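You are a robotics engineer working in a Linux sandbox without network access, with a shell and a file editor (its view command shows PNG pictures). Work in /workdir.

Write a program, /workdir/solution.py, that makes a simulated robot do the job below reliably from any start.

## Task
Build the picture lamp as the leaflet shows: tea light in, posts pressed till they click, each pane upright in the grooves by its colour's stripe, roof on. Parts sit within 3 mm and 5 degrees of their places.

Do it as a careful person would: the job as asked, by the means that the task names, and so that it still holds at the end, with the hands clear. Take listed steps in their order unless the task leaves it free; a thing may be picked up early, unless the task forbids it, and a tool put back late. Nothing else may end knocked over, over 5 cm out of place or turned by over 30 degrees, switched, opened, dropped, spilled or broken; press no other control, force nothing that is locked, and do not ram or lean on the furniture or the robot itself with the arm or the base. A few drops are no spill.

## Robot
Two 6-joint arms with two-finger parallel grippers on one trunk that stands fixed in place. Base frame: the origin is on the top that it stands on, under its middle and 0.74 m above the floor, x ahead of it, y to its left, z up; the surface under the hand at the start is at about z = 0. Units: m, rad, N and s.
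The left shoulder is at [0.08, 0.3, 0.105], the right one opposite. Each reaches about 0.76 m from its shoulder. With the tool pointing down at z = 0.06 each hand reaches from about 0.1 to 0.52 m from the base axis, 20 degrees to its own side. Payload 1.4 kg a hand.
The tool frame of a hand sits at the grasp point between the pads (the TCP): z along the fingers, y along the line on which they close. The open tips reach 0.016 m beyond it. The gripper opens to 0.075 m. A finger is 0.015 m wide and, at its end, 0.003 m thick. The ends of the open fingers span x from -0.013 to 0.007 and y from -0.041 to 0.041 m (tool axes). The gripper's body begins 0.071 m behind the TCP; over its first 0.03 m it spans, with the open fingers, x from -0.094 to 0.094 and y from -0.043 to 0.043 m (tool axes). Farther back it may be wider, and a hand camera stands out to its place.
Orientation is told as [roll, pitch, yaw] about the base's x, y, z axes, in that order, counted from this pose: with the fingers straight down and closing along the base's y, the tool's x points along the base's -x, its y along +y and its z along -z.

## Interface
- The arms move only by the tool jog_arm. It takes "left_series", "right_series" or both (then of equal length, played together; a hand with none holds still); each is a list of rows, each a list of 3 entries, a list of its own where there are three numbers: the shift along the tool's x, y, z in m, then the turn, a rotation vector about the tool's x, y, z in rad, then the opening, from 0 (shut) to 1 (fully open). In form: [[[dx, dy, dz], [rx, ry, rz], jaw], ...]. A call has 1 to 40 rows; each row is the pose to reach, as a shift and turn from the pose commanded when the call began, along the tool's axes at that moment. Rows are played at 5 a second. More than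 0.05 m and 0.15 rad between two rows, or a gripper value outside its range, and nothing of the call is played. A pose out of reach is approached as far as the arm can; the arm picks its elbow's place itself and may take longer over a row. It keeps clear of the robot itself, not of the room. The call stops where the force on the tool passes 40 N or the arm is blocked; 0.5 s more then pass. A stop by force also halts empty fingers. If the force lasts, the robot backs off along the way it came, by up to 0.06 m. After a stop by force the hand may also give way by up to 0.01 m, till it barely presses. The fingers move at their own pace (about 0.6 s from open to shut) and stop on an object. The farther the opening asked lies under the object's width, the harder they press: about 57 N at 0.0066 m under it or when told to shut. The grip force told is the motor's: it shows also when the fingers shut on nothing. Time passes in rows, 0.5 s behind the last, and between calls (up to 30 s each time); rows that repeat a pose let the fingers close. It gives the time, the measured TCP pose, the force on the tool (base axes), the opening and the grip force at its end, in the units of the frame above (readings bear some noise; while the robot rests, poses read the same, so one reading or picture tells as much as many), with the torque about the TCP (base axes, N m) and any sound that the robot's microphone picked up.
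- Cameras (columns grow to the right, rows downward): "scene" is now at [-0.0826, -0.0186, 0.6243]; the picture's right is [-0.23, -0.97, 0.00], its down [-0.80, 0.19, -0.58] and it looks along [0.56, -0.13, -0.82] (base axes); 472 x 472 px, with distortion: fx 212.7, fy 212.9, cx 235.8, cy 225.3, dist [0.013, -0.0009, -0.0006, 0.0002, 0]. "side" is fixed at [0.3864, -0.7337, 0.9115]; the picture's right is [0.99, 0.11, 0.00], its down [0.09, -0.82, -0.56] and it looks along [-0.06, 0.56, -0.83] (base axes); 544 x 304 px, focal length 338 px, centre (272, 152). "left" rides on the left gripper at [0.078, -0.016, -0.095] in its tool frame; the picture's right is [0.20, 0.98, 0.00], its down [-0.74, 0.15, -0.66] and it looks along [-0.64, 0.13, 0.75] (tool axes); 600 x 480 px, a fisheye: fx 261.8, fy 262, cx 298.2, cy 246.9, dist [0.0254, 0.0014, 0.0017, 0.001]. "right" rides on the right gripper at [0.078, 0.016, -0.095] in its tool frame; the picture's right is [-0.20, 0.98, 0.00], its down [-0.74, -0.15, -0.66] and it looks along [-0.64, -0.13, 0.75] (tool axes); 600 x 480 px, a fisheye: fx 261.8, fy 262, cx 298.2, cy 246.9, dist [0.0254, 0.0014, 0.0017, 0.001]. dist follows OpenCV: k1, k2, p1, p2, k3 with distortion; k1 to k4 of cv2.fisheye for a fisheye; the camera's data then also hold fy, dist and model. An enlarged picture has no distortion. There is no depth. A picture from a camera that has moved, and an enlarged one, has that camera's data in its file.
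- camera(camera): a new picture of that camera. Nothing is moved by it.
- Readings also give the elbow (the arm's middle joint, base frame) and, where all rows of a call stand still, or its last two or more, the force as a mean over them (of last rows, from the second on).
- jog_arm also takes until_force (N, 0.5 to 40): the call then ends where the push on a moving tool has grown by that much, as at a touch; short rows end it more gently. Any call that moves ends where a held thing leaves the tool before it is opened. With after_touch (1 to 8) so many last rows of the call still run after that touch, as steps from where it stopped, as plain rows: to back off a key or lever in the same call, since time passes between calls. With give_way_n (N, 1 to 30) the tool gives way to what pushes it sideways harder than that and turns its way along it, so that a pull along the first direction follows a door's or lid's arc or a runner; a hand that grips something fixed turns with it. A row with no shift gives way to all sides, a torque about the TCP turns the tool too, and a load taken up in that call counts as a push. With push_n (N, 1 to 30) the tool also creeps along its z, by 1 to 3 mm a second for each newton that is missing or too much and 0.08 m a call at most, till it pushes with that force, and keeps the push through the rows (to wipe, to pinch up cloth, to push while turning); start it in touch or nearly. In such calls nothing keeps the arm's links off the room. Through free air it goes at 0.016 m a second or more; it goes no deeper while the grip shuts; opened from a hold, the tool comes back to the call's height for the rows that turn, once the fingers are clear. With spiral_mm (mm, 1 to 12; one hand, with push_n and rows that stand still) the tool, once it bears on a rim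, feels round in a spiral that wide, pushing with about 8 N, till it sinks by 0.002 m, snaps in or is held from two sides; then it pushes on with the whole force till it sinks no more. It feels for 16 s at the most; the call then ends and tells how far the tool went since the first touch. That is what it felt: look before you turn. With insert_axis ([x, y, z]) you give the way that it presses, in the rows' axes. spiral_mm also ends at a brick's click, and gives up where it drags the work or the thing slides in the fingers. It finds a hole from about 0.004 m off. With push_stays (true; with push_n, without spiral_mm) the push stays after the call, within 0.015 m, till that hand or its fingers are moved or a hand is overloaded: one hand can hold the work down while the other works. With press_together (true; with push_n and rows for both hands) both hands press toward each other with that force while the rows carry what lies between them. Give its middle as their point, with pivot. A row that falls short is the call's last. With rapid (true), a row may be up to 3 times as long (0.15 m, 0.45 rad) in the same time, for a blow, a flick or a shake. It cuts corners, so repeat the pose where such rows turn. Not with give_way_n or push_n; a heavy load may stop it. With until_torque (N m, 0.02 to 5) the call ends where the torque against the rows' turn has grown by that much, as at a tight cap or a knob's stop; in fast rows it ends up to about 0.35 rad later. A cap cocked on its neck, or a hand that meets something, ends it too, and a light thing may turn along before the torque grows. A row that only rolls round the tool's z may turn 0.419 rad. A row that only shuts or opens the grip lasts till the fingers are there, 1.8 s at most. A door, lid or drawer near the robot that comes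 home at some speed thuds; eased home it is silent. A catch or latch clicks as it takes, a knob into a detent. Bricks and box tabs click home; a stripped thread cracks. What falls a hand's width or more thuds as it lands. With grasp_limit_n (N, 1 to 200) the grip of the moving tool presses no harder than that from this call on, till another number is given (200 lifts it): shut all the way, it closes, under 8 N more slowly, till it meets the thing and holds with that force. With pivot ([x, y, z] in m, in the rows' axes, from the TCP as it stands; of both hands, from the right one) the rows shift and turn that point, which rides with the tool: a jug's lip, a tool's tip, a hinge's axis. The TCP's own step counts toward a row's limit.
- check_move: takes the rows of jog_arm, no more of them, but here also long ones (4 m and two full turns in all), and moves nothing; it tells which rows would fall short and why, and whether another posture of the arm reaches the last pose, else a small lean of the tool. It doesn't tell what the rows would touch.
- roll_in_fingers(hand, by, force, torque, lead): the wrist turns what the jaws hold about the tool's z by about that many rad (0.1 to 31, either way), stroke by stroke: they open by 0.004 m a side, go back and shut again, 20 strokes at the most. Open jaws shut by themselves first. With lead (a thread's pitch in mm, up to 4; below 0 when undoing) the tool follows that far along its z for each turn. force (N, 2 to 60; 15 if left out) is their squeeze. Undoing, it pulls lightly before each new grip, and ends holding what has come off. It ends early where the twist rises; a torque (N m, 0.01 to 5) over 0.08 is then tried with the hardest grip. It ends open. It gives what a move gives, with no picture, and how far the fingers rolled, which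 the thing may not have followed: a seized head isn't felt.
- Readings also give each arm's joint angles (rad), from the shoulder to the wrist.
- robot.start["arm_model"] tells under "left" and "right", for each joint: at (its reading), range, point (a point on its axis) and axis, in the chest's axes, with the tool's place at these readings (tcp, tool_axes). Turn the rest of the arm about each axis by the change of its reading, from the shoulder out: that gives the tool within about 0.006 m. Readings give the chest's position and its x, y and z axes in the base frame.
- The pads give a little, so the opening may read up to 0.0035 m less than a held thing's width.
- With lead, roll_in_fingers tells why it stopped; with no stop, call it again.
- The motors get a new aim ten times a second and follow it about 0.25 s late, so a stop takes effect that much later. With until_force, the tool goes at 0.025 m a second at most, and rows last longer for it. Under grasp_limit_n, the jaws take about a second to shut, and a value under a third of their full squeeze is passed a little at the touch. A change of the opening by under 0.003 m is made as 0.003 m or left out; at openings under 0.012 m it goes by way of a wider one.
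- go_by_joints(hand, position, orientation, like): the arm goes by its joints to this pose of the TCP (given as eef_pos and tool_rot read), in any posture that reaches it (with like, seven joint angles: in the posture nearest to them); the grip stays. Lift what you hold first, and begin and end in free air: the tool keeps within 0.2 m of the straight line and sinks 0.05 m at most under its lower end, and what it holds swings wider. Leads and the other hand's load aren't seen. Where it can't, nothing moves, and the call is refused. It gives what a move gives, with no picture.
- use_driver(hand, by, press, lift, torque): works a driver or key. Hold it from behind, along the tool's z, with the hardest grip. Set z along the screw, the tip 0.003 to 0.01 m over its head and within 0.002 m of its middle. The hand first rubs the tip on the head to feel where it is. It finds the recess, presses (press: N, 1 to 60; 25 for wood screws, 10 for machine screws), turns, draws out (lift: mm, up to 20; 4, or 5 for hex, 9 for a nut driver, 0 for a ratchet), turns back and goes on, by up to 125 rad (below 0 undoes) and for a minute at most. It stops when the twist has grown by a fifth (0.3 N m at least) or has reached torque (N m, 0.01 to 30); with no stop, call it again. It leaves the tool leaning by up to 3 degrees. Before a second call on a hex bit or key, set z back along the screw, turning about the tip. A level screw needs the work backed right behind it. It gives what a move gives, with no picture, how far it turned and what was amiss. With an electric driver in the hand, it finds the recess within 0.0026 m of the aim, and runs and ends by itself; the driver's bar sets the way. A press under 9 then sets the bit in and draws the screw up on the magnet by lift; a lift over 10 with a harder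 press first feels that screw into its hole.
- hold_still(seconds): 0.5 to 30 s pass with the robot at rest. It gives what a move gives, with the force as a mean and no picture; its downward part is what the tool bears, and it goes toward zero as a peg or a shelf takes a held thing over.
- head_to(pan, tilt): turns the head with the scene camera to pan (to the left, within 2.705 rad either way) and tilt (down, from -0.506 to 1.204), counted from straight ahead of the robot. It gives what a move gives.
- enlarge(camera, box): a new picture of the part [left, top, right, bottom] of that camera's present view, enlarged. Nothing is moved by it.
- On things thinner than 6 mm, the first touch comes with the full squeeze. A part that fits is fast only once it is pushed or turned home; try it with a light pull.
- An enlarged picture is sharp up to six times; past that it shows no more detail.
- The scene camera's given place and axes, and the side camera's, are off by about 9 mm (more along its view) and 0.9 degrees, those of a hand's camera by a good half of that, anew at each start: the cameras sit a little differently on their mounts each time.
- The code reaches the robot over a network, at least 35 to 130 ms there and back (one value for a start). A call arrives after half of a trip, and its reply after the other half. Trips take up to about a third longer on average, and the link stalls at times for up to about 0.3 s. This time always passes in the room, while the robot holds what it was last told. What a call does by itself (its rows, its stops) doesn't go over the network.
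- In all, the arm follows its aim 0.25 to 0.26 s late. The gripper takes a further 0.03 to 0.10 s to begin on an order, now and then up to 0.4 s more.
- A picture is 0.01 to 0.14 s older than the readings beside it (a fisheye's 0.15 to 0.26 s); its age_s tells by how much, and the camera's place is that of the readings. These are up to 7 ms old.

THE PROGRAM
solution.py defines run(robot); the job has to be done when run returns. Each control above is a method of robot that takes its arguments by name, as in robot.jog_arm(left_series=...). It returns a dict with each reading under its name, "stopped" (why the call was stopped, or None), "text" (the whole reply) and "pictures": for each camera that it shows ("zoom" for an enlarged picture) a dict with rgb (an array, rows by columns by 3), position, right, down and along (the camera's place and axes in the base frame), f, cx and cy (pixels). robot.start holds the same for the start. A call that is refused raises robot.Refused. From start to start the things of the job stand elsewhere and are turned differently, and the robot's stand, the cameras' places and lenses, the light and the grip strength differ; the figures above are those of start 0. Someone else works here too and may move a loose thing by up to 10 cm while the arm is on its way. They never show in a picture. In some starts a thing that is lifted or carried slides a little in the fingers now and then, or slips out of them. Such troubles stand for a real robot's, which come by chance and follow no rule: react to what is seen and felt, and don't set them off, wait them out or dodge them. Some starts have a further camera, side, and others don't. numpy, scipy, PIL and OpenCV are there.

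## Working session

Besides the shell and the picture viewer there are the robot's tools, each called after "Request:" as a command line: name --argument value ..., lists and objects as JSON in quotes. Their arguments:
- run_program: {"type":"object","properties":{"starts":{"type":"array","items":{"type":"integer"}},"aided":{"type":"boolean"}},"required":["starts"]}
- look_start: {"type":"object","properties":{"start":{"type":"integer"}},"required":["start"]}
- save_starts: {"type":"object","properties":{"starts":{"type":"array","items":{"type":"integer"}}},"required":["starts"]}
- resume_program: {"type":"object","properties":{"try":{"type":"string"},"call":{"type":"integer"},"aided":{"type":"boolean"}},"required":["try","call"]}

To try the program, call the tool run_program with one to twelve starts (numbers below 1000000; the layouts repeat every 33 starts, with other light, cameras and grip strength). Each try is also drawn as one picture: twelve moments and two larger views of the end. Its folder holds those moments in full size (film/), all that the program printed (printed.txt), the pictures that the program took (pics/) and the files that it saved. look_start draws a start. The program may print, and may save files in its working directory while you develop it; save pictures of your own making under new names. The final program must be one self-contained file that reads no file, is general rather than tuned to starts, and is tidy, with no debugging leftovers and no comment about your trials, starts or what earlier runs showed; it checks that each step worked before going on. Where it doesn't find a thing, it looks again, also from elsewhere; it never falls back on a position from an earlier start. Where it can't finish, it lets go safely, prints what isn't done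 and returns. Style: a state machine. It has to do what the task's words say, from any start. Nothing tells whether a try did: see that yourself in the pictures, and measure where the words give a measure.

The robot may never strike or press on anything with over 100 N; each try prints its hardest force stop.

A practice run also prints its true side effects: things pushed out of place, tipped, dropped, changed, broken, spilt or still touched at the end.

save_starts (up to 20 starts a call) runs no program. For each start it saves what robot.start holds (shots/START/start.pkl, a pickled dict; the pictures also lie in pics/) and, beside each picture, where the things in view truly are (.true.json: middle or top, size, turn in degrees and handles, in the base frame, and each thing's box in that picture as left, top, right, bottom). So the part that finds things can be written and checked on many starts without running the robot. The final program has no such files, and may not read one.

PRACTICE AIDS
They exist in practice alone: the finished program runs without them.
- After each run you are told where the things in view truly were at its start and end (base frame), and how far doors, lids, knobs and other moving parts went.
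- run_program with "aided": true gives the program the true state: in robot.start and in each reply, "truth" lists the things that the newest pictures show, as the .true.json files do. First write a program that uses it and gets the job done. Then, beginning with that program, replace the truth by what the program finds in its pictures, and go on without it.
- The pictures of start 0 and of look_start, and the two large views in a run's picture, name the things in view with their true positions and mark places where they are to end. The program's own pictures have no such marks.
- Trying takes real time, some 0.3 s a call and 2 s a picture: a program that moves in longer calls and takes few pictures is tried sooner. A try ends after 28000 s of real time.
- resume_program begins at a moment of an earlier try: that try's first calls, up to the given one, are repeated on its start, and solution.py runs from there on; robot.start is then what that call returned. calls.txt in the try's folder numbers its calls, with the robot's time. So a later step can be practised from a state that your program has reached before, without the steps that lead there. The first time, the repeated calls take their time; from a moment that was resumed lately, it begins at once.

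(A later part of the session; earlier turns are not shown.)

```bash
cd /workdir && cat src/f_room.py src/g_arm.py src/h_world.py
```

```text
# ---------------------------------------------------------------- keeping clear
# The moving arm is a set of balls, rows of x, y, z and radius. All else is a set of rounded boxes.

TRUNK = [(pose([0, 0, 0.05]), np.array([0.02, 0.02, 0.03]), 0.035),
         (pose([-0.1, 0, 0.33], ry(-0.3)), np.array([0.0, 0.0, 0.33]), 0.05),
         *((pose(SHOULDER[side] * [1, 1, 0.5]), np.array([0.01, 0.01, 0.05]), 0.045) for side in SIDES)]


@functools.cache
def hand_balls(side, opening):
    """The hand in the tool frame, with the jaws so many mm open."""
    rows = []
    for z in (15, 9, 2, -6, -16, -28, -42):
        x0, x1, inner, outer = (np.interp(z, FINGER[:, 0], column) for column in FINGER.T[1:])
        radius = (outer - inner) / 2
        for x in np.linspace(x0 + radius, x1 - radius, max(2, int((x1 - x0) / (radius + 5)))):
            rows += [(x, sign * (opening / 2 + inner + radius), z, radius) for sign in (-1, 1)]
    rows += [(x, y, -76, 18) for x in (-76, -54, -32, -10) for y in (-32, 0, 32)]
    rows += [(-44, 0, z, 36) for z in (-100, -130)]
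    aside = -18 if side == "left" else 18
    return np.array(rows + [(88, aside, -107, 21), (55, aside / 2, -115, 12), (25, 0, -120, 14)]) * MM


def load_balls(shape, T):
    """Points along the edges of a part's boxes."""
    rows = [apply(T @ middle, corners(-half, half) * shrink) for middle, half in shape.blocks
            for shrink in (1, [0, 1, 1], [1, 0, 1], [1, 1, 0])]
    points = np.unique(np.vstack(rows).round(5), axis=0)
    return np.column_stack([points, np.zeros(len(points))])


def arm_balls(side, q, hand):
    shoulder, elbow, wrist, tool = links(side, q)
    upper = shoulder + np.outer([0.55, 0.8, 1], elbow - shoulder)
    fore = elbow + np.outer([0.25, 0.5, 0.75, 1], wrist[:3, 3] - elbow)
    points = np.vstack([apply(tool, hand[:, :3]), upper, fore, apply(wrist, [[0, 0, WRIST], [-0.045, 0, WRIST]])])
    return np.column_stack([points, np.append(hand[:, 3], [0.04, 0.04, 0.055, 0.04, 0.04, 0.04, 0.045, 0.04, 0.04])])


class Room:
    """The table, the robot's trunk, some bodies and some balls."""

    def __init__(self, bodies, balls=()):
        boxes = [(T @ middle, half, 0.0) for shape, T in bodies for middle, half in shape.blocks]
        boxes += TRUNK + [(pose(ball[:3]), np.zeros(3), ball[3]) for ball in balls]
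        self.middle, self.axes = (np.array([T[:3, part] for T, _, _ in boxes]) for part in (3, slice(3)))
        self.half, self.radius = (np.array([box[k] for box in boxes]) for k in (1, 2))

    def clearance(self, balls):
        beyond = np.abs((balls[None, :, :3] - self.middle[:, None]) @ self.axes) - self.half[:, None]
        distance = norm(np.maximum(beyond, 0)) + np.minimum(beyond.max(2), 0) - self.radius[:, None]
        return (np.minimum(distance.min(0), balls[:, 2]) - balls[:, 3]).min()

    def spare(self, side, q, hand):
        """The room to spare round an arm, also between its hand and its own upper arm."""
        shoulder, elbow, _, tool = links(side, q)
        points, axis = apply(tool, hand[:, :3]) - shoulder, unit(elbow - shoulder)
        apart = norm(points - np.outer(np.clip(points @ axis, 0, UPPER_ARM), axis)) - hand[:, 3] - 0.048
        return min(apart.min(), self.clearance(arm_balls(side, q, hand)))


def find_way(side, start, goal, room, hand, margin=0.035):
    """Joint angles that lead from start to goal with room to spare, or None.

    Close to either end, no more room is asked for than there is at that end.
    """
    def free(q):
        return room.spare(side, q, hand) > min(margin, *(there + 0.04 * norm(q - end) for end, there in ends))

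    def joined(a, b):
        return all(free(a + (b - a) * t) for t in np.linspace(0, 1, int(norm(b - a) / 0.04) + 2)[:0:-1])

    def climb(tree, index):
        return [] if index is None else climb(tree, tree[index][1]) + [tree[index][0]]

    ends = [(q, room.spare(side, q, hand) - 0.002) for q in (start, goal)]
    if joined(start, goal):
        return [start, goal]
    rng, trees, way = np.random.default_rng(0), [[(start, None)], [(goal, None)]], None
    for attempt in range(1500):
        grown, other = trees[attempt % 2], trees[1 - attempt % 2]
        aim = start + (goal - start) * rng.random() + rng.normal(size=6) * (0.25 + attempt / 500)
        aim = np.clip(aim, JOINT_LOW + 0.1, JOINT_HIGH - 0.1)
        parent = int(np.argmin([norm(q - aim) for q, _ in grown]))
        q = grown[parent][0] + unit(aim - grown[parent][0]) * min(0.4, norm(aim - grown[parent][0]))
        if joined(grown[parent][0], q):
            grown.append((q, parent))
            meet = int(np.argmin([norm(node - q) for node, _ in other]))
            if joined(q, other[meet][0]):
                way = (climb(grown, len(grown) - 1) + climb(other, meet)[::-1])[::-1 if attempt % 2 else 1]
                break
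    if way is None:
        return None
    for _ in range(12):
        way = way[:1] + [q for a, b in itertools.pairwise(way) for q in ([(a + b) / 2, b] if norm(b - a) > 0.5 else [b])]
        first, last = sorted(rng.choice(len(way), 2, replace=False))
        if joined(way[first], way[last]):
            way = way[:first + 1] + way[last:]
    return way
# ---------------------------------------------------------------- the arms

STROKE = 0.075
STIFFNESS = np.array([200, 200, 170, 38, 25, 15])


class Setback(Exception):
    """A step did not work out."""


class Lost(Setback):
    """A thing is not where it was."""

    def __init__(self, group):
        super().__init__(f"the {group.name} is not seen")
        self.group = group


class Arm:
    """One arm. Poses here are true ones; errors holds how far the readings are off.

    errors: six joint offsets, then a shift and a turn of the tool that hold only near its present posture.
    """

    def __init__(self, robot, side):
        self.robot, self.side = robot, side
        self.note(robot.start)
        wide = robot.start["pictures"].get(side) or robot.camera(camera=side)["pictures"][side]
        self.lens, self.white = Lens(wide), table_colour(wide["rgb"])
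        self.mount = self.given_mount = inv(self.reading) @ self.lens.T
        self.errors, self.jaw, self.load, self.command = np.zeros(12), STROKE, None, self.reading

    def note(self, reply):
        turn = Rotation.from_euler("xyz", reply[f"{self.side}_tool_rot"]).as_matrix()
        self.reading = pose(reply[f"{self.side}_eef_pos"], turn @ DOWN)
        self.opening, self.force = reply[f"{self.side}_opening"], np.array(reply[f"{self.side}_force"])
        self.torque = np.array(reply[f"{self.side}_wrist_torque"])
        return reply

    def true_pose(self, reading, errors):
        T = forward(self.side, joints(self.side, reading) + errors[:6])
        return twist(errors[6:], T[:3, 3]) @ T

    @property
    def tool(self):
        return self.true_pose(self.reading, self.errors)

    @property
    def aim(self):
        return self.true_pose(self.command, self.errors)

    @property
    def held(self):
        """The load as a body."""
        return self.load[0], self.tool @ self.load[1]

    @property
    def camera(self):
        return self.tool @ self.mount

    @property
    def posture(self):
        return joints(self.side, self.tool)

    def reading_at(self, T):
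        T = pose(T[:3, 3] - self.errors[6:9], rot(-self.errors[9:]) @ T[:3, :3])
        q = joints(self.side, T) - self.errors[:6]
        return forward(self.side, np.clip(q, JOINT_LOW + 0.005, JOINT_HIGH - 0.005))

    def hand_bodies(self):
        fingers = [(shape, pose([0, sign * self.opening / 2, 0])) for sign, shape in FINGERS.items()]
        return [(shape, self.tool @ T) for shape, T in fingers + [(PALM, np.eye(4))]]

    def balls(self):
        hand = hand_balls(self.side, round(max(self.jaw, self.opening) / MM))
        return hand if self.load is None else np.vstack([hand, load_balls(*self.load)])

    def play(self, poses, touching=False, **options):
        """Moves through the poses, one to a row, and gives the last reply.

        In free air, part of the distance by which the hand trails its last command is made up for.
        """
        if not touching:
            self.command = twist(0.6 * gap(self.command, self.reading), self.command[:3, 3]) @ self.command
        for first in range(0, len(poses), 40):
            aims = [self.reading_at(T) for T in poses[first:first + 40]]
            rows = [[D[:3, 3].tolist(), rotvec(D[:3, :3]).tolist(), float(self.jaw / STROKE)]
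                    for D in (inv(self.command) @ aim for aim in aims)]
            reply = self.note(self.robot.jog_arm(**{f"{self.side}_series": rows}, **options))
            if reply["stopped"] or any("out of reach" in key for key in reply):
                self.command = self.reading
                break
            self.command = aims[-1]
        return reply

    def follow(self, poses, speed=0.04, rest=2, **options):
        """Moves along closely spaced poses, by so many metres a row at most, starting and ending gently."""
        steps = [gap(A, B) for A, B in itertools.pairwise(poses)]
        way = np.cumsum([0] + [max(norm(step[:3]), norm(step[3:]) * 0.3, 1e-9) for step in steps])
        marks, stride = [0.0], 0.0
        while marks[-1] < way[-1]:
            stride = min(speed, stride + 0.012, max(0.55 * (way[-1] - marks[-1]), 0.004))
            marks.append(min(marks[-1] + stride, way[-1]))
        rows = []
        for at in np.interp(marks[1:], way, np.arange(len(way))):
            k = min(int(at), len(steps) - 1)
            rows.append(twist(steps[k] * (at - k), poses[k][:3, 3]) @ poses[k])
        return self.play(rows + rows[-1:] * rest, **options)

    def go(self, *poses, **options):
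        """Moves in straight lines through free air."""
        self.check(self.follow([self.tool, *poses], **options), poses[-1])

    def travel(self, goal, room):
        """Moves to some joint angles by a way that keeps clear of the room."""
        way = find_way(self.side, self.posture, goal, room, self.balls())
        if way is None:
            raise Setback(f"there is no free way for the {self.side} arm")
        self.sweep(way)

    def sweep(self, way):
        """Moves through some joint angles."""
        angles = [a + (b - a) * t for a, b in itertools.pairwise(way)
                  for t in np.linspace(0, 1, int(norm(b - a) / 0.05) + 2)[1:]]
        self.go(*(forward(self.side, q) for q in angles))

    def check(self, reply, goal):
        if reply["stopped"] or norm(self.tool[:3, 3] - goal[:3, 3]) > 0.015:
            raise Setback(f"the {self.side} arm fell short: {reply['stopped'] or 'out of reach'}")

    def press(self, poses):
        """Moves through the poses while touching something."""
        if self.play(poses, touching=True)["stopped"]:
            raise Setback(f"the {self.side} hand has met too much resistance")

    def push(self, point, force, more):
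        """Bends the soft joints so that the hand presses straight down at a point, by more than the present force."""
        down = np.append(-UP, np.cross(point - self.tool[:3, 3], -UP))
        wrench = down * more + 0.5 * (down * force + np.append(self.force, self.torque))
        q = joints(self.side, self.aim)
        T = forward(self.side, q)
        J = np.stack([gap(T, forward(self.side, q + step)) for step in np.eye(6) * 1e-6], 1) / 1e-6
        bend = J.T @ wrench / STIFFNESS
        return self.play([forward(self.side, q + bend * share) for share in (0.5, 1, 1)], touching=True)

    def set_jaw(self, opening, **options):
        self.jaw = opening
        return self.play([self.aim], touching=True, **options)

    def picture(self, points=None):
        """A wide picture, or one enlarged round some points."""
        if points is None:
            data = self.robot.camera(camera=self.side)["pictures"][self.side]
        else:
            data = enlarged(self.robot, self.side, self.lens, apply(inv(self.camera), points))
        picture = Picture(data, self.white)
        self.reading = picture.T @ inv(self.given_mount)
        return picture

    def calibrate(self):
        """Finds the camera's true place on the hand from the sight of the open fingers."""
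        spot = corners([-0.025, -0.052, -0.03], [0.015, 0.052, 0.024])
        picture = self.picture(apply(self.tool, spot))
        fingers = [(shape, pose([0, sign * self.opening / 2, 0])) for sign, shape in FINGERS.items()]
        camera = self.given_mount
        slides = grid(0.012, 0.001, camera[:3, :3], np.arange(-12, 13, 3) * MM)
        guess = slides[Pattern(fingers, camera[:3, 3], margin=1.2 * MM).scores(picture, camera, slides).argmax()]
        fit = Fit([picture], camera, [(shape, guess @ T) for shape, T in fingers], [0.005] * 3 + [0.002] * 3,
                  centre=camera[:3, 3])
        if fit.support > 0.6:
            self.mount = inv(fit.motion @ guess) @ camera
        return fit.support > 0.6
# ---------------------------------------------------------------- what is known

class Group:
    """A thing that stands on the table, with the parts that it holds, each as shape and pose in its frame."""

    def __init__(self, name, shape, T=None, parts=()):
        self.name, self.shape, self.T, self.parts = name, shape, T, dict(parts)

    def bodies(self, without=None):
        return [(self.shape, self.T)] + [(shape, self.T @ T) for name, (shape, T) in self.parts.items()
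                                         if name != without]

    def split(self):
        """The bodies that are rigid with the group, and those that have play in it."""
        firm = [shape is self.shape or (shape is POST and self.shape is not POST_HOLDER) for shape, _ in self.bodies()]
        return tuple([body for body, flag in zip(self.bodies(), firm) if flag == wanted] for wanted in (True, False))


class Belief:
    """A Kalman filter over the errors of both arms and the places of the groups."""

    OFFSETS = np.full(6, 0.03)
    SLOP = np.array([0.002] * 3 + [0.008] * 3)

    def __init__(self, arms, groups):
        self.index = {arm: slice(12 * k, 12 * k + 12) for k, arm in enumerate(arms)}
        self.index.update({group: slice(24 + 3 * k, 27 + 3 * k) for k, group in enumerate(groups)})
        self.P = np.diag(np.concatenate([self.OFFSETS, self.SLOP] * 2 + [[0.012, 0.012, 0.04]] * len(groups)) ** 2)
        self.last = {arm: arm.posture for arm in arms}

    def doubt(self, group, shift, turn):
        """Notes that a group may have moved."""
        part = self.index[group]
        self.P[part, part] += np.diag([shift, shift, turn]) ** 2

    def unsettle(self, arm):
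        """Notes that a load may have bent an arm."""
        part = slice(self.index[arm].start + 6, self.index[arm].stop)
        self.P[part, part] += np.diag(self.SLOP ** 2)

    def age(self, arm):
        """The farther an arm has moved since its last look, the less its local error still holds."""
        keep = np.exp(-norm(arm.posture - self.last[arm]) / 1.5 - 0.01)
        part = slice(self.index[arm].start + 6, self.index[arm].stop)
        self.P[part] *= keep
        self.P[:, part] *= keep
        self.P[part, part] += np.diag(self.SLOP ** 2) * (1 - keep ** 2)
        arm.errors[6:] *= keep
        self.last[arm] = arm.posture

    def update(self, arm, group, seen, centre, information):
        """Takes in that the arm's camera has seen the group at a pose, with that information about the centre."""
        relative, anchor = inv(arm.tool) @ seen, apply(inv(seen), centre)

        def miss(x):
            placed = twist(np.array([*x[12:14], 0, 0, 0, x[14]]), group.T[:3, 3]) @ group.T
            return gap(placed @ pose(anchor),
                       arm.true_pose(arm.reading, arm.errors + x[:12]) @ relative @ pose(anchor))

        noise = np.linalg.inv(information + np.eye(6)) + np.diag([1e-4] * 3 + [1e-3] * 3) ** 2
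        used = np.r_[self.index[arm], self.index[group]]
        x, H = np.zeros(len(self.P)), np.zeros((6, len(self.P)))
        for attempt in range(4):
            now = miss(x[used])
            H[:, used] = np.stack([miss(x[used] + step) - now for step in np.eye(15) * 1e-6], 1) / 1e-6
            if attempt == 0 and now @ np.linalg.solve(H @ self.P @ H.T + noise, now) > 30:
                self.doubt(group, norm(now[:2]), abs(now[5]))
                self.unsettle(arm)
            S, surprise = H @ self.P @ H.T + noise, H @ x - now
            gain = self.P @ H.T @ np.linalg.inv(S)
            x = gain @ surprise
        self.P = self.P - gain @ S @ gain.T
        for thing, part in self.index.items():
            if isinstance(thing, Arm):
                thing.errors = thing.errors + x[part]
            elif thing.T is not None:
                thing.T = twist(np.array([*x[part][:2], 0, 0, 0, x[part][2]]), thing.T[:3, 3]) @ thing.T
        return surprise @ np.linalg.solve(S, surprise)
```

```bash
cd /workdir && cat src/i_plans.py src/j_bench.py
```

```text
# ---------------------------------------------------------------- choosing arm and grasp

def grip(tilt, height, along=0.0, yaw=0.0):
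    """The tool's pose in a part's frame: from above, tilted by some degrees with the camera on the lower side."""
    return pose(R=rz(np.radians(yaw))) @ pose(np.array([along, 0, height]) * MM, ry(-np.radians(tilt)) @ DOWN)


def backed(T, distance):
    """The tool drawn back from a grasp, halfway between its own axis and straight up."""
    return shifted(T, unit(UP - T[:3, 2]) * distance)


def turned(T, angle):
    return T @ pose(R=rz(angle))


@dataclasses.dataclass(eq=False)
class Kind:
    """How a kind of part is handled; lengths in mm.

    A part goes in tilted, with its lowest corner a little inside the opening. It then slides to that side
    and is set upright, which finds a tight fit from farther off than its play.
    """
    grips: list     # tool poses in the part's frame, each with a cost
    turns: int      # in how many ways round it fits alike
    width: float    # the jaws on it
    opening: float  # the jaws round it
    squeeze: float  # N
    lift: float     # how far it rises to come free
    entry: float    # how far above its seat it meets the lamp
    corner: tuple   # the corner that goes in first; the camera looks from -x
    tilt: float     # rad
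    inset: float
    dip: float      # how deep the corner goes before it slides
    stroke: float   # how far past its place it is sent sliding
    bite: float     # how deep the part is once upright

    def ways(self, T):
        return [turned(T, 2 * np.pi * k / self.turns) for k in range(self.turns)]

    def poised(self, height, slide=0.0, tilt=0.0):
        """The part's pose in its seat's frame, with the leading corner so high and slid so far outward."""
        corner = np.array([*self.corner, 0.0]) * MM
        return pose(corner + (unit(corner) * slide + UP * height) * MM,
                    rot(np.cross(UP, unit(corner)) * tilt)) @ pose(-corner)


LIGHT_KIND = Kind([(grip(tilt, 25 - tilt / 30, -2 - tilt / 4), abs(tilt - 10) / 40) for tilt in (0, 10, 20, 30)],
                  18, 38, 60, 5, 30, RING_TOP - DECK, (LIGHT_RADIUS, 0), 0.08, 2, 1.5, 2, 6)
POST_KIND = Kind([(grip(tilt, 94), abs(tilt - 30) / 40) for tilt in (10, 20, 30, 40, 50, 60)],
                 4, 16, 36, 200, 40, PEG, (5, 5), 0.28, 3, 1.1, 2.5, 7)
PANE_KIND = Kind([(grip(tilt, height, along), abs(tilt - 30) / 50 + abs(height - 80) / 80)
                  for tilt, height, along in [(10, 80, -10), (20, 80, 0), (30, 80, 0), (40, 80, 0), (50, 88, 0),
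                                              (58, 91, 0), (20, 64, 0), (30, 64, 0), (40, 64, 0), (20, 50, 0)]],
                 2, 3, 22, 200, 30, POST_LENGTH - PEG, (-PANE_HALF, 0), 0.06, 1.5, 3, 1.5, 12)
ROOF_KIND = Kind([(grip(tilt, 54, -2, yaw), abs(tilt - 30) / 40) for tilt in (10, 20, 30, 40, 50)
                  for yaw in (0, 22, 45, 67)], 4, 21, 44, 200, 30, ROOF_SEAT, (-61, -61), 0, 0, 3, 0, ROOF_SEAT)


@dataclasses.dataclass(eq=False)
class Step:
    """A part that the lamp needs: its seat in the lamp's frame, and the group that has it."""
    name: str
    kind: Kind
    shape: Shape
    seat: np.ndarray
    source: Group

    def stock(self):
        """The parts that would do, by name, with their poses in the source's frame."""
        if self.source.T is None:
            return {}
        if self.source.shape is self.shape:
            return {None: np.eye(4)}
        return {name: T for name, (shape, T) in self.source.parts.items() if shape is self.shape}


@dataclasses.dataclass(eq=False)
class Plan:
    """Which arm takes which part with which grip; turn and seat are the ways round that it is taken and set."""
    cost: float
    step: Step = None
    arm: Arm = None
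    name: object = None
    turn: np.ndarray = None
    grip: np.ndarray = None
    seat: np.ndarray = None


def stance_cost(side, poses, room, hand):
    """How awkward some tool poses are: zero with the joints and the hand well clear, infinite if impossible."""
    angles = [joints(side, T) for T in poses]
    spare = min(slack(q) for q in angles)
    if spare < 0.02:
        return np.inf
    clear = min(room.spare(side, q, hand) for q in angles)
    if clear < 1 * MM:
        return np.inf
    return 2 * max(0, 1 - spare / 0.2) ** 2 + 2 * max(0, 1 - clear / 0.008) ** 2


def pick_cost(kind, side, tool, room):
    poses = [tool, shifted(tool, UP * kind.lift * MM / 2), eased(side, backed(tool, 0.06), 0.2)]
    return stance_cost(side, poses, room, hand_balls(side, kind.opening))


def place_cost(kind, side, seat, G, room):
    poses = [seat @ kind.poised(kind.entry + 10, 0, kind.tilt) @ G, seat @ G, backed(seat @ G, 0.04)]
    return stance_cost(side, poses, room, hand_balls(side, kind.opening))


def pick_plans(step, arm, room):
    """For each grip, the best way to take a part for the step."""
    kind, plans = step.kind, []
    for G, cost in kind.grips:
        options = [Plan(cost + pick_cost(kind, arm.side, step.source.T @ T @ turn @ G, room), step, arm, name, turn, G)
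                   for name, T in step.stock().items() for turn in kind.ways(np.eye(4))]
        plans.append(cheapest(options))
    return [plan for plan in plans if plan.cost < np.inf]


def place_plan(picks, lamp, room):
    """The best of the picks, counting what it takes to set the part into a lamp at this pose."""
    return cheapest(
        dataclasses.replace(pick, seat=seat,
                            cost=pick.cost + place_cost(pick.step.kind, pick.arm.side, lamp @ seat, pick.grip, room))
        for pick in picks for seat in pick.step.kind.ways(pick.step.seat))


def cheapest(plans):
    return min(plans, key=lambda plan: plan.cost, default=Plan(np.inf))
# ---------------------------------------------------------------- the bench

PARK = np.array([0, -0.6, 1.6, 0.6, 0, 0])


class Bench:
    """The arms and the things on the table, and the looks that keep track of them."""

    def __init__(self, robot):
        self.robot, self.arms, self.out = robot, [Arm(robot, side) for side in SIDES], None
        self.lamp, self.light, self.roof = Group("base", None), Group("tea light", TEA_LIGHT), Group("roof", ROOF)
        self.posts, self.panes = Group("post holder", POST_HOLDER), Group("pane holder", PANE_HOLDER)
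        self.groups, self.others = [self.lamp, self.light, self.posts, self.panes, self.roof], []
        self.belief = Belief(self.arms, self.groups)

    def bodies(self, without=None):
        return [body for group in self.groups if group is not without and group.T is not None
                for body in group.bodies()]

    def room(self, arm, without=None, extra=()):
        """What an arm has to keep clear of while the other one is parked."""
        side = SIDES[1 - SIDES.index(arm.side)]
        return Room([*self.bodies(without), *self.others, *extra], arm_balls(side, PARK, hand_balls(side, 75)[-17:]))

    def bring(self, arm, T):
        """Takes an arm's tool to a pose, once the other arm is out of the way."""
        if self.out is not arm:
            self.park()
        self.out = arm
        arm.travel(joints(arm.side, eased(arm.side, T)), self.room(arm))

    def park(self):
        if self.out is not None:
            self.out.travel(PARK, self.room(self.out))
        self.out = None

    def observe(self, arm, group, *spots, radius=0.0):
        """Measures a group with an arm's camera, and seeks it farther off where it is not as expected.

        spots: sets of points to be looked at closely. Gives the pictures.
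        """
        self.belief.age(arm)
        wide = arm.picture()
        screens = arm.hand_bodies() + ([arm.held] if arm.load else []) + self.bodies(group)
        closer = None
        for reach in (reach for reach in (0.0, 0.012, 0.04, 0.13) if reach >= radius):
            motion = np.eye(4)
            if reach:
                turns = (0,) if group is self.light else np.linspace(-1, 1, 5) * min(reach * 3.5, 0.3)
                motion, _ = sweep(wide, arm.camera, group.bodies(), group.T[:3, 3], reach, max(reach / 20, 0.002),
                                  turns, screens)
                motion = Fit([wide], arm.camera, [(shape, motion @ T) for shape, T in group.bodies()],
                             [0.012] * 3 + [0.05] * 3, screens, COARSE).motion @ motion
            closer = closer or [arm.picture(apply(motion if reach > 0.02 else np.eye(4), spot)) for spot in spots]
            firm, loose = ([(shape, motion @ T) for shape, T in bodies] for bodies in group.split())
            fit = Fit([wide, *closer], arm.camera, firm, [0.004] * 3 + [0.025] * 3, screens + loose)
            if fit.support > 0.55:
                self.belief.update(arm, group, fit.motion @ motion @ group.T, fit.centre, fit.information)
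                return [wide, *closer]
        raise Lost(group)

    def measure_part(self, arm, pictures, group, name, spread, reaches=FINE):
        """Measures one part within its group; gives its pose in the group's frame and the fit's support."""
        shape, T = group.parts[name][0], group.T @ group.parts[name][1]
        fit = Fit(pictures, arm.camera, [(shape, T)], spread,
                  arm.hand_bodies() + group.bodies(name) + self.bodies(group), reaches, T[:3, :3], T[:3, 3])
        return inv(group.T) @ fit.motion @ T, fit.support

    def measure_load(self, arm, pictures):
        """Measures how the part sits in the fingers, in which it may have swung or slid."""
        (shape, T), tool, screens = arm.held, arm.tool, arm.hand_bodies() + self.bodies()
        slips = np.array(list(itertools.product(np.linspace(-0.012, 0.012, 25), np.linspace(-0.25, 0.25, 51))))
        motions = np.array([twist(np.append(T[:3, 2] * slide, tool[:3, 1] * swing), tool[:3, 3])
                            for slide, swing in slips])
        pattern = Pattern([(shape, T)], arm.camera[:3, 3], screens, 1.2 * MM, 700)
        scores = sum(pattern.scores(picture, arm.camera, motions) for picture in pictures)
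        T = motions[(scores - norm(slips * [3, 0.2])).argmax()] @ T
        fit = Fit(pictures, arm.camera, [(shape, T)], [0.0007, 0.0005, 0.0007, 0.01, 0.02, 0.01], screens,
                  (2.5, 1.5, 1, 0.6, 0.4), tool[:3, :3], tool[:3, 3])
        if fit.support < 0.45:
            raise Setback("the part is not seen in the fingers")
        arm.load = shape, inv(tool) @ fit.motion @ T
```

```bash
cd /workdir && cat src/l_job.py
```

```text
# ---------------------------------------------------------------- the job

SOCKETS = [pose(R @ np.array([SOCKET, SOCKET, DECK - PEG]) * MM) for R in QUARTERS]
GROOVES = [pose(R @ np.array([SOCKET, 0, DECK]) * MM, R @ QUARTERS[1]) for R in QUARTERS]
TURNS, TURN_LEFT_OVER = np.radians(np.arange(-48, 49, 8)), np.radians(25)


class Job:
    """The state machine. Each state does one thing, checks it, and gives the next state."""

    def __init__(self, robot):
        self.bench, self.stages, self.plan = Bench(robot), [], None
        self.home, self.goal_turn, self.tries = None, 0.0, 0

    # -------- states: getting ready

    def prepare(self):
        for arm in self.bench.arms:
            arm.calibrate()
            yaw = arm.posture[0]
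            arm.sweep([arm.posture, np.array([yaw, -0.25, 1.75, 1.45, 0, 0]),
                       np.array([yaw / 2, -0.6, 1.75, 1.1, 0, 0]), PARK])
        return self.survey

    def list_steps(self, stripes):
        bench = self.bench
        self.home = bench.lamp.T
        self.stages = [
            [Step("tea light", LIGHT_KIND, TEA_LIGHT, pose(UP * DECK * MM), bench.light)],
            [Step(f"post {k + 1}", POST_KIND, POST, seat, bench.posts) for k, seat in enumerate(SOCKETS)],
            [Step(f"{PANE_COLOURS[colour]} pane", PANE_KIND, PANES[colour], seat, bench.panes)
             for colour, seat in zip(stripes, GROOVES)],
            [Step("roof", ROOF_KIND, ROOF, pose(UP * (DECK - PEG + POST_LENGTH - ROOF_SEAT) * MM), bench.roof)]]

    def undone(self, stage):
        return [step for step in stage if step.name not in self.bench.lamp.parts]

    def choose(self):
        stage = next((stage for stage in self.stages if self.undone(stage)), None)
        if stage is None:
            return self.finish
        steps, bench = self.undone(stage), self.bench
        picks = {step: {arm: pick_plans(step, arm, bench.room(arm)) for arm in bench.arms} for step in steps}
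        if stage[0].kind is PANE_KIND:
            self.goal_turn, steps = self.arrange_panes(stage, picks)
            if self.goal_turn:
                return self.turn_lamp
        plans = [self.best_plan(step, picks[step], bench.lamp.T) for step in steps]
        self.plan, self.tries = max(plans, key=self.urgency), 0
        if self.plan.cost == np.inf:
            raise Setback(f"no arm can bring the {steps[0].name} to its place")
        return self.reach

    def urgency(self, plan):
        """Far seats come first, since parts in the near ones would hide them."""
        if plan.arm is None:
            return -np.inf
        return norm((self.bench.lamp.T @ plan.seat)[:3, 3] - SHOULDER[plan.arm.side])

    def best_plan(self, step, picks, lamp, present=()):
        """The best plan for a step, with the lamp at some pose and the parts of some steps counted as in it."""
        bench = self.bench
        parts = [(bench.lamp.shape, np.eye(4)), *bench.lamp.parts.values(), *((s.shape, s.seat) for s in present)]
        plans = [place_plan(options, lamp, bench.room(arm, bench.lamp, [(shape, lamp @ T) for shape, T in parts]))
                 for arm, options in picks.items()]
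        return min(plans, key=lambda plan: plan.cost + 0.3 * (plan.arm is not bench.out))

    def arrange_panes(self, stage, picks):
        """By how much to turn the lamp now, and which panes to set then.

        The wrist cannot hold a pane upright that faces the arm squarely. So one facing pair of panes may go in
        with the lamp turned any way, and the other pair with the lamp back near the way it stood.
        """
        lamp = self.bench.lamp.T
        now = heading(inv(self.home) @ lamp)
        pairs = sorted((self.undone(stage[k::2]) for k in (0, 1)), key=len)

        @functools.cache
        def cost(pair, turn):
            return sum(self.best_plan(step, picks[step], turned(lamp, turn - now), pairs[0] + pairs[1]).cost
                       for step in pairs[pair])

        @functools.cache
        def effort(start, end):
            return 0 if start == end else 2 + abs(end - start) + self.turning_plan(start - now, end - now).cost

        if cost(0, now) + cost(1, now) < 1.2 * len(pairs[0] + pairs[1]) and abs(now) < TURN_LEFT_OVER:
            return 0.0, pairs[0] + pairs[1]
        turns = [now, *TURNS] if len(pairs[1]) == 2 else [now]
        options = sorted((cost(pair, first) + cost(1 - pair, last) + 2 * (first != now) + 2 * (last != first),
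                          pair, first, last)
                         for pair in ((0, 1) if len(pairs[0]) == 2 else (0,))
                         for first in (turns if pairs[0] else [now]) for last in turns if abs(last) < TURN_LEFT_OVER)
        best = np.inf, 0.0, pairs[0] + pairs[1]
        for least, pair, first, last in options:
            if least < best[0]:
                total = cost(pair, first) + cost(1 - pair, last) + effort(now, first) + effort(first, last)
                if total < best[0]:
                    best = (total, first - now, pairs[pair]) if pairs[pair] else (total, last - now, pairs[1])
        return best[1:]

    def turning_plan(self, start, end):
        """How to take hold of a post to turn the lamp between two angles, counted from how it stands."""
        bench, posts = self.bench, self.stages[1]
        stances = [turned(bench.lamp.T, angle) for angle in np.linspace(start, end, 4)]
        rim = np.column_stack([square(70, DECK / 2), np.zeros(4)])
        around = Room(bench.bodies(bench.lamp) + bench.others)
        if any(around.clearance(np.column_stack([apply(turned(bench.lamp.T, angle), rim[:, :3]), rim[:, 3]])) < 4 * MM
               for angle in np.linspace(start, end, 12)[1:]):
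            return Plan(np.inf)
        plans = []
        for arm in bench.arms:
            rooms = [bench.room(arm, bench.lamp, [(shape, T @ inv(bench.lamp.T) @ part)
                                                  for shape, part in bench.lamp.bodies()]) for T in stances]
            for step, (G, cost) in itertools.product(posts, POST_KIND.grips[1:5]):
                for seat in POST_KIND.ways(step.seat):
                    worst = 0.0
                    for T, room in zip(stances, rooms):
                        if worst < np.inf:
                            worst = max(worst, pick_cost(POST_KIND, arm.side, T @ seat @ G, room))
                    plans.append(Plan(cost + worst + 0.3 * (arm is not bench.out), step, arm, grip=G, seat=seat))
        return cheapest(plans)

    # -------- states: taking a part

    def close_in(self, arm, group, goal, spot):
        """Brings the open hand to just short of a grasp, given in a group's frame; gives the last pictures."""
        self.bench.bring(arm, backed(group.T @ goal, 0.09))
        self.bench.observe(arm, group, radius=0.04)
        arm.go(eased(arm.side, backed(group.T @ goal, 0.04)))
        return self.bench.observe(arm, group, apply(group.T, spot))

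    def take_hold(self, arm, group, goal, kind):
        arm.go(backed(group.T @ goal, 0.02), group.T @ goal, speed=0.012)
        if norm(gap(group.T @ goal, arm.tool)[:3]) > 1.2 * MM:
            arm.go(group.T @ goal, rest=1)
        arm.set_jaw(0, grasp_limit_n=kind.squeeze)
        if not holds(arm, kind):
            raise Setback("the fingers have missed the part")

    def reach(self):
        plan, bench = self.plan, self.bench
        arm, source, kind = plan.arm, plan.step.source, plan.step.kind
        part = plan.step.stock()[plan.name]
        arm.jaw = kind.opening * MM
        pictures = self.close_in(arm, source, part @ plan.turn @ plan.grip, apply(part, plan.step.shape.box * 1.1))
        if plan.name is not None:
            part, support = bench.measure_part(arm, pictures, source, plan.name, [0.001, 0.001, 0.0005] + [0.03] * 3)
            source.parts[plan.name] = plan.step.shape, part
        return self.grasp

    def grasp(self):
        plan = self.plan
        arm, source, kind = plan.arm, plan.step.source, plan.step.kind
        part = plan.step.stock()[plan.name] @ plan.turn
        self.take_hold(arm, source, part @ plan.grip, kind)
        arm.load = plan.step.shape, inv(arm.tool) @ source.T @ part
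        if plan.name is None:
            source.T = None
        else:
            del source.parts[plan.name]
            self.bench.belief.doubt(source, 0.002, 0.02)
        T = arm.tool
        arm.go(shifted(T, UP * 0.02), eased(arm.side, shifted(T, UP * kind.lift * MM)), speed=0.015)
        return self.carry

    # -------- states: setting a part

    def tool_for(self, height, slide=0.0, tilt=0.0):
        """The tool's pose that holds the part so over its seat."""
        plan = self.plan
        return self.bench.lamp.T @ plan.seat @ plan.step.kind.poised(height, slide, tilt) @ inv(plan.arm.load[1])

    def watch(self, radius=0.0):
        """Looks at the lamp and the held part; gives where the leading corner is from its seat, in mm."""
        plan, bench = self.plan, self.bench
        corner = np.array([*plan.step.kind.corner, 0.0]) * MM
        spot = apply(plan.arm.held[1], corner + corners([-0.022, -0.022, -0.01], [0.022, 0.022, 0.03]))
        bench.measure_load(plan.arm, bench.observe(plan.arm, bench.lamp, spot, radius=radius))
        return (apply(inv(bench.lamp.T @ plan.seat) @ plan.arm.held[1], corner) - corner) / MM

    def carry(self):
        arm, kind = self.plan.arm, self.plan.step.kind
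        self.bench.bring(arm, self.tool_for(kind.entry + 40, -kind.inset, kind.tilt))
        self.watch(radius=0.04)
        return self.line_up

    def line_up(self):
        arm, kind = self.plan.arm, self.plan.step.kind
        aim = -unit(np.array(kind.corner)) * kind.inset
        for attempt, height in enumerate((9, 3, 2, 2)):
            arm.go(self.tool_for(kind.entry + height, -kind.inset, kind.tilt), speed=0.015)
            if norm(self.watch()[:2] - aim) < 1.3 and attempt > 0:
                break
        return self.enter

    def enter(self):
        arm, kind = self.plan.arm, self.plan.step.kind
        low = kind.entry - kind.dip
        for _ in range(3):
            arm.play([self.tool_for(low, -kind.inset, kind.tilt)] * 2)
            if self.watch()[2] < low + kind.dip / 2:
                break
        slides = [(low, -kind.inset / 2), (low, 0), (low - 0.3, kind.stroke / 2), (low - 0.7, kind.stroke)]
        arm.press([self.tool_for(height, slide, kind.tilt) for height, slide in slides]
                  + [self.tool_for(low - 1.6, kind.stroke, kind.tilt), self.tool_for(low - 3, kind.stroke, kind.tilt * 0.8)])
        if self.watch()[2] > low - 1.3:
            return self.withdraw
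        deep = kind.entry - kind.bite
        arm.press([self.tool_for(deep + (low - 3 - deep) * share, kind.stroke * share, kind.tilt * 0.8 * share ** 1.5)
                   for share in (0.8, 0.6, 0.4, 0.2, 0, 0)])
        return self.lower if self.watch()[2] < deep + 2.5 else self.withdraw

    def withdraw(self):
        arm, kind = self.plan.arm, self.plan.step.kind
        self.tries += 1
        arm.press([arm.tool] + [shifted(arm.tool, UP * rise * MM) for rise in (4, 8, 12)])
        if self.tries > 4:
            raise Setback(f"the {self.plan.step.name} does not go in")
        self.watch()
        return self.line_up

    def lower(self):
        arm, kind = self.plan.arm, self.plan.step.kind
        height = kind.entry - kind.bite
        while height > 0:
            start, height = height, max(height - 30, 0)
            arm.press([self.tool_for(at) for at in np.linspace(start, height, 7)[1:]] + [self.tool_for(height)])
            if self.watch()[2] > height + 5:
                raise Setback(f"the {self.plan.step.name} sticks")
        return self.press_home if kind is POST_KIND else self.set_down

    def press_home(self):
        arm = self.plan.arm
        for force in range(0, 36, 4):
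            reply = arm.push((self.bench.lamp.T @ self.plan.seat)[:3, 3], force, 4)
            self.watch()
            if reply.get("heard") or reply["stopped"]:
                break
        arm.press([self.tool_for(0)] * 3)
        self.watch()
        if not reply.get("heard"):
            raise Setback(f"the {self.plan.step.name} does not click")
        return self.release

    def set_down(self):
        self.plan.arm.press([self.tool_for(-1.2)] * 2)
        self.watch()
        return self.release

    def let_go(self, arm, kind):
        arm.load = None
        arm.set_jaw(kind.opening * MM, grasp_limit_n=200)
        T = arm.tool
        arm.go(*(eased(arm.side, backed(T, distance)) for distance in (0.03, 0.06)), speed=0.02)
        self.bench.belief.doubt(self.bench.lamp, 0.002, 0.02)

    def release(self):
        self.let_go(self.plan.arm, self.plan.step.kind)
        self.bench.lamp.parts[self.plan.step.name] = self.plan.step.shape, self.plan.seat
        return self.inspect

    def inspect(self):
        plan, bench = self.plan, self.bench
        pictures = bench.observe(plan.arm, bench.lamp, apply(bench.lamp.T @ plan.seat, plan.step.shape.box * 1.1))
        T, support = bench.measure_part(plan.arm, pictures, bench.lamp, plan.step.name, [0.003] * 3 + [0.04] * 3)
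        trace('inspect', plan.step.name, support, _six(gap(plan.seat, T)))
        return self.choose

    def turn_lamp(self):
        plan, lamp = self.turning_plan(0, self.goal_turn), self.bench.lamp
        arm, goal = plan.arm, plan.seat @ plan.grip
        arm.jaw = POST_KIND.opening * MM
        self.close_in(arm, lamp, goal, apply(plan.seat, POST.box * 1.1))
        self.take_hold(arm, lamp, goal, POST_KIND)
        held = inv(lamp.T) @ arm.tool
        way = [turned(lamp.T, angle) for angle in np.linspace(0, self.goal_turn, 12)]
        arm.follow([T @ held for T in way], speed=0.008, touching=True)
        lamp.T = levelled(arm.tool @ inv(held))
        self.let_go(arm, POST_KIND)
        self.bench.observe(arm, lamp, radius=0.012)
        return self.choose

    def finish(self):
        self.bench.park()


def holds(arm, kind):
    return -3.6 < arm.opening / MM - kind.width < 2.5 and arm.opening > 0.8 * MM


def run(robot):
    state = Job(robot).prepare
    while state:
        state = state()
```

```bash
cd /workdir && cat dev/aid.py dev/hook.py dev/plan_all.py dev/ed.py dev/build.py dev/truth.py dev/vis.py dev/fits.py
```

```text
exec(open('/workdir/dev/truth.py').read())
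def _fill(self,st):
    g,others=truth_groups(saved_truth(st%33)); b=self.bench
    b.others=others+([(LEAFLET,g['leaflet'])] if 'leaflet' in g else [])
    stripes=[BLUE,GREEN,YELLOW,RED]
    b.lamp.shape=base_shape(stripes)
    for grp,n in zip(b.groups,'lamp light posts panes roof'.split()): grp.T=g[n]
    b.posts.parts={k:(POST,pose([x*MM,0,SLOT_FLOOR*MM])) for k,x in enumerate(POST_SLOTS)}
    b.panes.parts={c:(PANES[c],pose([0,y*MM,SLOT_FLOOR*MM])) for c,y in zip([BLUE,YELLOW,RED,GREEN],PANE_SLOTS)}
    self.list_steps(stripes)
def _survey(self):
    import os
    _fill(self,int(os.getcwd().split('start')[-1].split('_')[0]))
    return self.choose
Job.survey=_survey
# ---- development only: traces
import os as _os, pickle as _pickle, time as _time
np.set_printoptions(precision=1,suppress=True,linewidth=200)
_os.makedirs('fits',exist_ok=True)
_log=open('trace.txt','w',buffering=1); _S=dict(n=0,pic=0,time=0,call=0,truth=None,tag='')
def trace(*a): print('%5.0f c%03d'%(_S['time'],_S['call']),*a,file=_log)
def _six(g): return '[%5.1f %5.1f %5.1f | %4.1f %4.1f %4.1f]'%(*(g[:3]*1000),*np.degrees(g[3:]))
class _Robot:
    def __init__(s,r): s._r=r; s.start=r.start; s.Refused=r.Refused; _S['truth']=r.start.get('truth')
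    def __getattr__(s,name):
        f=getattr(s._r,name)
        def g(**k):
            r=f(**k); _S['call']+=1; _S['time']=r.get('time_s',_S['time'])
            if r.get('truth'): _S['truth']=r['truth']
            if name=='jog_arm':
                side=[a for a in SIDES if a+'_series' in k][0]
                o={a:b for a,b in k.items() if 'series' not in a}
                ex={a:b for a,b in r.items() if not a.startswith(('left_','right_','chest','head','time_s','pictures','text','truth')) and b is not None}
                ex={a:str(b)[:60] for a,b in ex.items() if not a.startswith('stopped in') and 'joints allow' not in a}
                if o or ex: trace('   jog',side,len(k[side+'_series']),o,'F',r[side+'_force'],'open',r[side+'_opening'],ex)
            return r
        return g
_Picture=Picture; _os.makedirs('raw',exist_ok=True)
class Picture(_Picture):
    def __init__(s,data,white):
        super().__init__(data,white); _S['pic']+=1; s.number=_S['pic']
        _pickle.dump(({**data,'rgb':cv2.imencode('.jpg',data['rgb'][:,:,::-1],[cv2.IMWRITE_JPEG_QUALITY,97,cv2.IMWRITE_JPEG_SAMPLING_FACTOR,cv2.IMWRITE_JPEG_SAMPLING_FACTOR_444])[1]},white),open('raw/%03d.pkl'%s.number,'wb'))
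_Fit=Fit
class Fit(_Fit):
    def __init__(s,pictures,camera,bodies,spread,screens=(),*a,**k):
        super().__init__(pictures,camera,bodies,spread,screens,*a,**k)
        _S['n']+=1; p=pictures[0]
        trace('   fit',_S['n'],'sup %.2f/%d'%(s.support,s.count),_six(gap(pose(apply(inv(s.motion),s.centre)),s.motion@pose(apply(inv(s.motion),s.centre)))),'sd',np.sqrt(np.diag(np.linalg.inv(s.information+np.eye(6))))[:3]*1000,np.round(s.shares,2).tolist() if len(bodies)>1 else '')
        ims=[]
        for p in pictures:
            im=(np.clip(p.rgb/1.3,0,1)**0.6*255).astype('u1')[:,:,::-1].copy()
            e=Edges([(sh,s.motion@T) for sh,T in bodies],camera[:3,3],screens)
            for q,o in zip(np.clip(p.pixels(apply(inv(camera),e.points)),-1e4,1e4),e.outline): cv2.circle(im,(int(q[0]*16),int(q[1]*16)),9 if p.model is None else 3,(255,0,255) if o else (255,255,0),-1,cv2.LINE_AA,4)
            cv2.putText(im,'%d c%d %.2f'%(_S['n'],_S['call'],s.support),(4,14),0,0.5,(0,0,255),1)
            ims.append(np.pad(im,((0,600-len(im)),(0,0),(0,0))))
        cv2.imwrite('fits/%03d.jpg'%_S['n'],np.hstack(ims),[cv2.IMWRITE_JPEG_QUALITY,85])
        names={id(v):n for n,v in globals().items() if isinstance(v,Shape)}
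        names.update({id(v):f'PANES[{c}]' for c,v in PANES.items()}); names.update({id(v):f'FINGERS[{c}]' for c,v in FINGERS.items()})
        nm=lambda bs:[(names.get(id(sh),'BASE'),T) for sh,T in bs]
        _pickle.dump(dict(call=_S['call'],camera=camera,bodies=nm(bodies),screens=nm(screens),spread=spread,a=a,k=k,motion=s.motion,pics=[p.number for p in pictures],truth=_S['truth']),open('fits/%03d.pkl'%_S['n'],'wb'))
_upd=Belief.update
def _update(s,arm,group,*a):
    seen=inv(arm.tool)@a[0]; q=joints(arm.side,arm.reading)
    m=_upd(s,arm,group,*a); trace('   kf',arm.side,group.name,'chi %.1f'%m,'off',np.degrees(arm.errors[:6]),'slop',_six(arm.errors[6:]),'at',group.T[:2,3]*1000,'%.1f'%np.degrees(heading(group.T)))
    _pickle.dump((arm.side,group.name,q,seen,a[1:],arm.load is not None),_looks); _looks.flush()
    return m
_looks=open('looks.pkl','wb')
Belief.update=_update

class _Pk(_pickle.Pickler):
    def persistent_id(s,o):
        if isinstance(o,_Robot): return 'robot'
        if isinstance(o,(Shape,Kind)):
            for n,v in globals().items():
                if v is o: return n
            for c,v in PANES.items():
                if v is o: return 'PANES[%d]'%c
class _Un(_pickle.Unpickler):
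    def persistent_load(s,n): return _S['robot'] if n=='robot' else eval(n)
    def find_class(s,m,n): return globals()[n] if n in ('Job','Bench','Arm','Group','Belief','Step','Plan','Shape','Lens','Picture','Head') else super().find_class(m,n)
import sys as _sys, types as _types
def _wrap(name):
    f=getattr(Job,name)
    def g(s,*a,**k):
        try:
            _sys.modules.setdefault(Job.__module__,_types.ModuleType('m')).__dict__.update({n:v for n,v in globals().items() if isinstance(v,type)})
            os_=_os.makedirs('cp',exist_ok=True); f_=open('cp/%04d_%s.pkl'%(_S['call'],name),'wb'); _Pk(f_).dump((s,name,_S['call'])); f_.close()
        except Exception as e: trace('no checkpoint',repr(e))
        p=s.plan
        trace('==',name,*([p.step.name,p.arm.side,'tilt %.0f'%np.degrees(lean_of(p.grip@pose(R=DOWN))),'z %.0f'%(p.grip[2,3]*1000),'cost %.2f'%p.cost] if name=='reach' else []))
        return f(s,*a,**k)
    setattr(Job,name,g)
for _n in 'prepare survey choose reach grasp carry line_up enter withdraw lower press_home set_down release inspect turn_lamp finish recover give_up review put_back'.split():
    if hasattr(Job,_n): _wrap(_n)
_watch=Job.watch
def _w(s,*a,**k):
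    r=_watch(s,*a,**k); arm=s.plan.arm; g=gap(np.eye(4),inv(s.bench.lamp.T@s.plan.seat)@arm.held[1]); R=(s.bench.lamp.T@s.plan.seat)[:3,:3].T
    trace('watch',r,'rot',np.degrees(g[3:]),'F',R@arm.force,'lag',R@gap(arm.reading,arm.command)[:3]*1000,'inhand',_six(gap(inv(s.plan.grip),arm.load[1])),'open %.1f'%(arm.opening*1000))
    return r
Job.watch=_w
_run=run
def run(robot):
    t=_time.process_time(); _S['robot']=_Robot(robot)
    try:
        if robot.start.get('time_s',0)>0.5:
            job,name,_S['call']=_Un(open(open('/workdir/dev/resume.txt').read().strip(),'rb')).load()
            Job.__new__=lambda c,r: job; Job.__init__=lambda s,r: None; Job.prepare=lambda s: getattr(job,name)
        _run(_S['robot'])
    except Exception as e:
        import traceback; trace(traceback.format_exc()); print('DEV',repr(e))
    finally: trace('cpu',_time.process_time()-t)
import sys,pickle,time; sys.path.insert(0,'/workdir/dev')
exec(open('/workdir/dev/lamp.py').read()); exec(open('/workdir/dev/aid.py').read())
class R:
    start=pickle.load(open('/workdir/shots/0/start.pkl','rb'))
for st in map(int,sys.argv[1:]) if sys.argv[1:] else range(33):
    job=Job(R); _fill(job,st); b=job.bench; out=[]; t=time.time()
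    for _ in range(16):
        try: state=job.choose()
        except Setback as e: out.append('FAIL '+str(e)); break
        if state==job.finish: break
        if state==job.turn_lamp:
            p=job.turning_plan(0,job.goal_turn); b.lamp.T=turned(b.lamp.T,job.goal_turn); b.out=p.arm
            out.append('TURN%+.0f(%s%.1f)'%(np.degrees(job.goal_turn),p.arm.side[0],p.cost)); continue
        p=job.plan; b.out=p.arm; b.lamp.parts[p.step.name]=(p.step.shape,p.seat)
        if p.name is None: p.step.source.T=None
        else: del p.step.source.parts[p.name]
        out.append('%s:%s%.0f%s/%.1f'%(p.step.name[0].upper() if p.step.kind is not PANE_KIND else p.step.name[0],p.arm.side[0],np.degrees(lean_of(p.grip@pose(R=DOWN))),'z%.0f'%(p.grip[2,3]*1000) if p.step.kind is PANE_KIND and abs(p.grip[2,3]-.08)>.001 else '',p.cost))
    print('%2d'%st,*out,'%.0fs'%(time.time()-t),flush=True)
def sub(p,*pairs):
    p=p if p.startswith('/') else '/workdir/src/'+p; s=open(p).read()
    for a,b in zip(pairs[::2],pairs[1::2]):
        assert s.count(a)==1,(p,a,s.count(a)); s=s.replace(a,b)
    open(p,'w').write(s)
def between(p,a,b,new):
    p=p if p.startswith('/') else '/workdir/src/'+p; s=open(p).read()
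    assert s.count(a)==1,(p,a,s.count(a)); i=s.index(a); j=s.index(b,i+1) if b else len(s)
    open(p,'w').write(s[:i]+new+s[j:])
import glob,sys
src='\n\n'.join(open(f).read().rstrip()+'\n' for f in sorted(glob.glob('/workdir/src/*.py')))
open('/workdir/dev/lamp.py','w').write(src)
if len(sys.argv)>1:
    extra='' if sys.argv[1]=='final' else ''.join('\n\n'+open(f).read() for f in sys.argv[1:])
    open('/workdir/solution.py','w').write(src+extra)
def truth_groups(things):
    d={}
    for x in things: d.setdefault(x['name'],[]).append(x)
    TT=lambda x: pose([*x['centre'][:2],0],rz(np.radians(x['yaw'])))
    out={k:TT(d[n][0]) for k,n in dict(lamp='picture lamp base',light='electric tea light',posts='post holder',panes='pane holder',roof='picture lamp roof',leaflet='picture lamp leaflet').items() if n in d}
    others=[(block_shape(x['size'][0]*500,x['size'][1]*500,x['size'][2]*1000),TT(x)) for n,xs in d.items() for x in xs if n=='mug' or 'snake' in n]
    return out,others
def saved_truth(s):
    import glob,json
    seen={}
    for f in glob.glob(f'/workdir/shots/{s}/pics/*.true.json'):
        for x in json.load(open(f))['things']: seen[(x['name'],tuple(x['centre']))]=x
    return list(seen.values())
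import os; os.environ['OMP_NUM_THREADS']='1'; os.environ['OPENBLAS_NUM_THREADS']='1'
import sys,pickle,glob,time,json; sys.path.insert(0,'/workdir/dev')
from lamp import *
from mont import mont
np.set_printoptions(precision=4,suppress=True,linewidth=200)
def load(run): return pickle.load(open(sorted(glob.glob(f'/workdir/runs/{run}*'))[-1]+'/log.pkl','rb'))
def draw(pic,cam,bodies,screens=(),sc=1.0,crop=False,gamma=0.8,text=''):
    im=(np.clip(pic.rgb/1.3,0,1)**gamma*255).astype('u1')[:,:,::-1]
    im=cv2.resize(im,None,fx=sc,fy=sc,interpolation=cv2.INTER_CUBIC)
    if bodies:
        e=Edges(bodies,cam[:3,3],screens)
        uv=(pic.pixels(apply(inv(cam),e.points))+0.5)*sc-0.5
        for p,o in zip(np.clip(uv,-1e4,1e4),e.outline): cv2.circle(im,(int(p[0]*16),int(p[1]*16)),10,(255,0,255) if o else (255,255,0),-1,cv2.LINE_AA,4)
        if crop and len(uv):
            lo=np.maximum(uv.min(0)-20,0).astype(int);hi=(uv.max(0)+20).astype(int); im=im[lo[1]:hi[1],lo[0]:hi[0]].copy()
    if text: cv2.putText(im,text,(4,14),0,0.45,(0,0,255),1)
    return im
def save(ims,c=3,name='a'): cv2.imwrite(f'/workdir/out/{name}.png',mont(ims,c))
def P(l): return Picture(l['pic'],table_colour(l['pic']['rgb']))
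def planar(x,y,deg,z=0): return pose([x,y,z],rz(np.radians(deg)))
def moved(M,bodies): return [(s,M@T) for s,T in bodies]
import sys,glob,cv2; sys.path.insert(0,'/workdir/dev')
from mont import mont
run=sorted(glob.glob(f'/workdir/runs/{sys.argv[1]}*'))[-1]
ims=[]
for a in sys.argv[3:]:
    f=f'{run}/fits/{int(a):03d}.jpg' if a.isdigit() else glob.glob(f'{run}/pics/{int(a[1:]):03d}*.png')[0]
    ims.append(cv2.imread(f))
cv2.imwrite('/workdir/out/a.png',mont(ims,int(sys.argv[2])))
```

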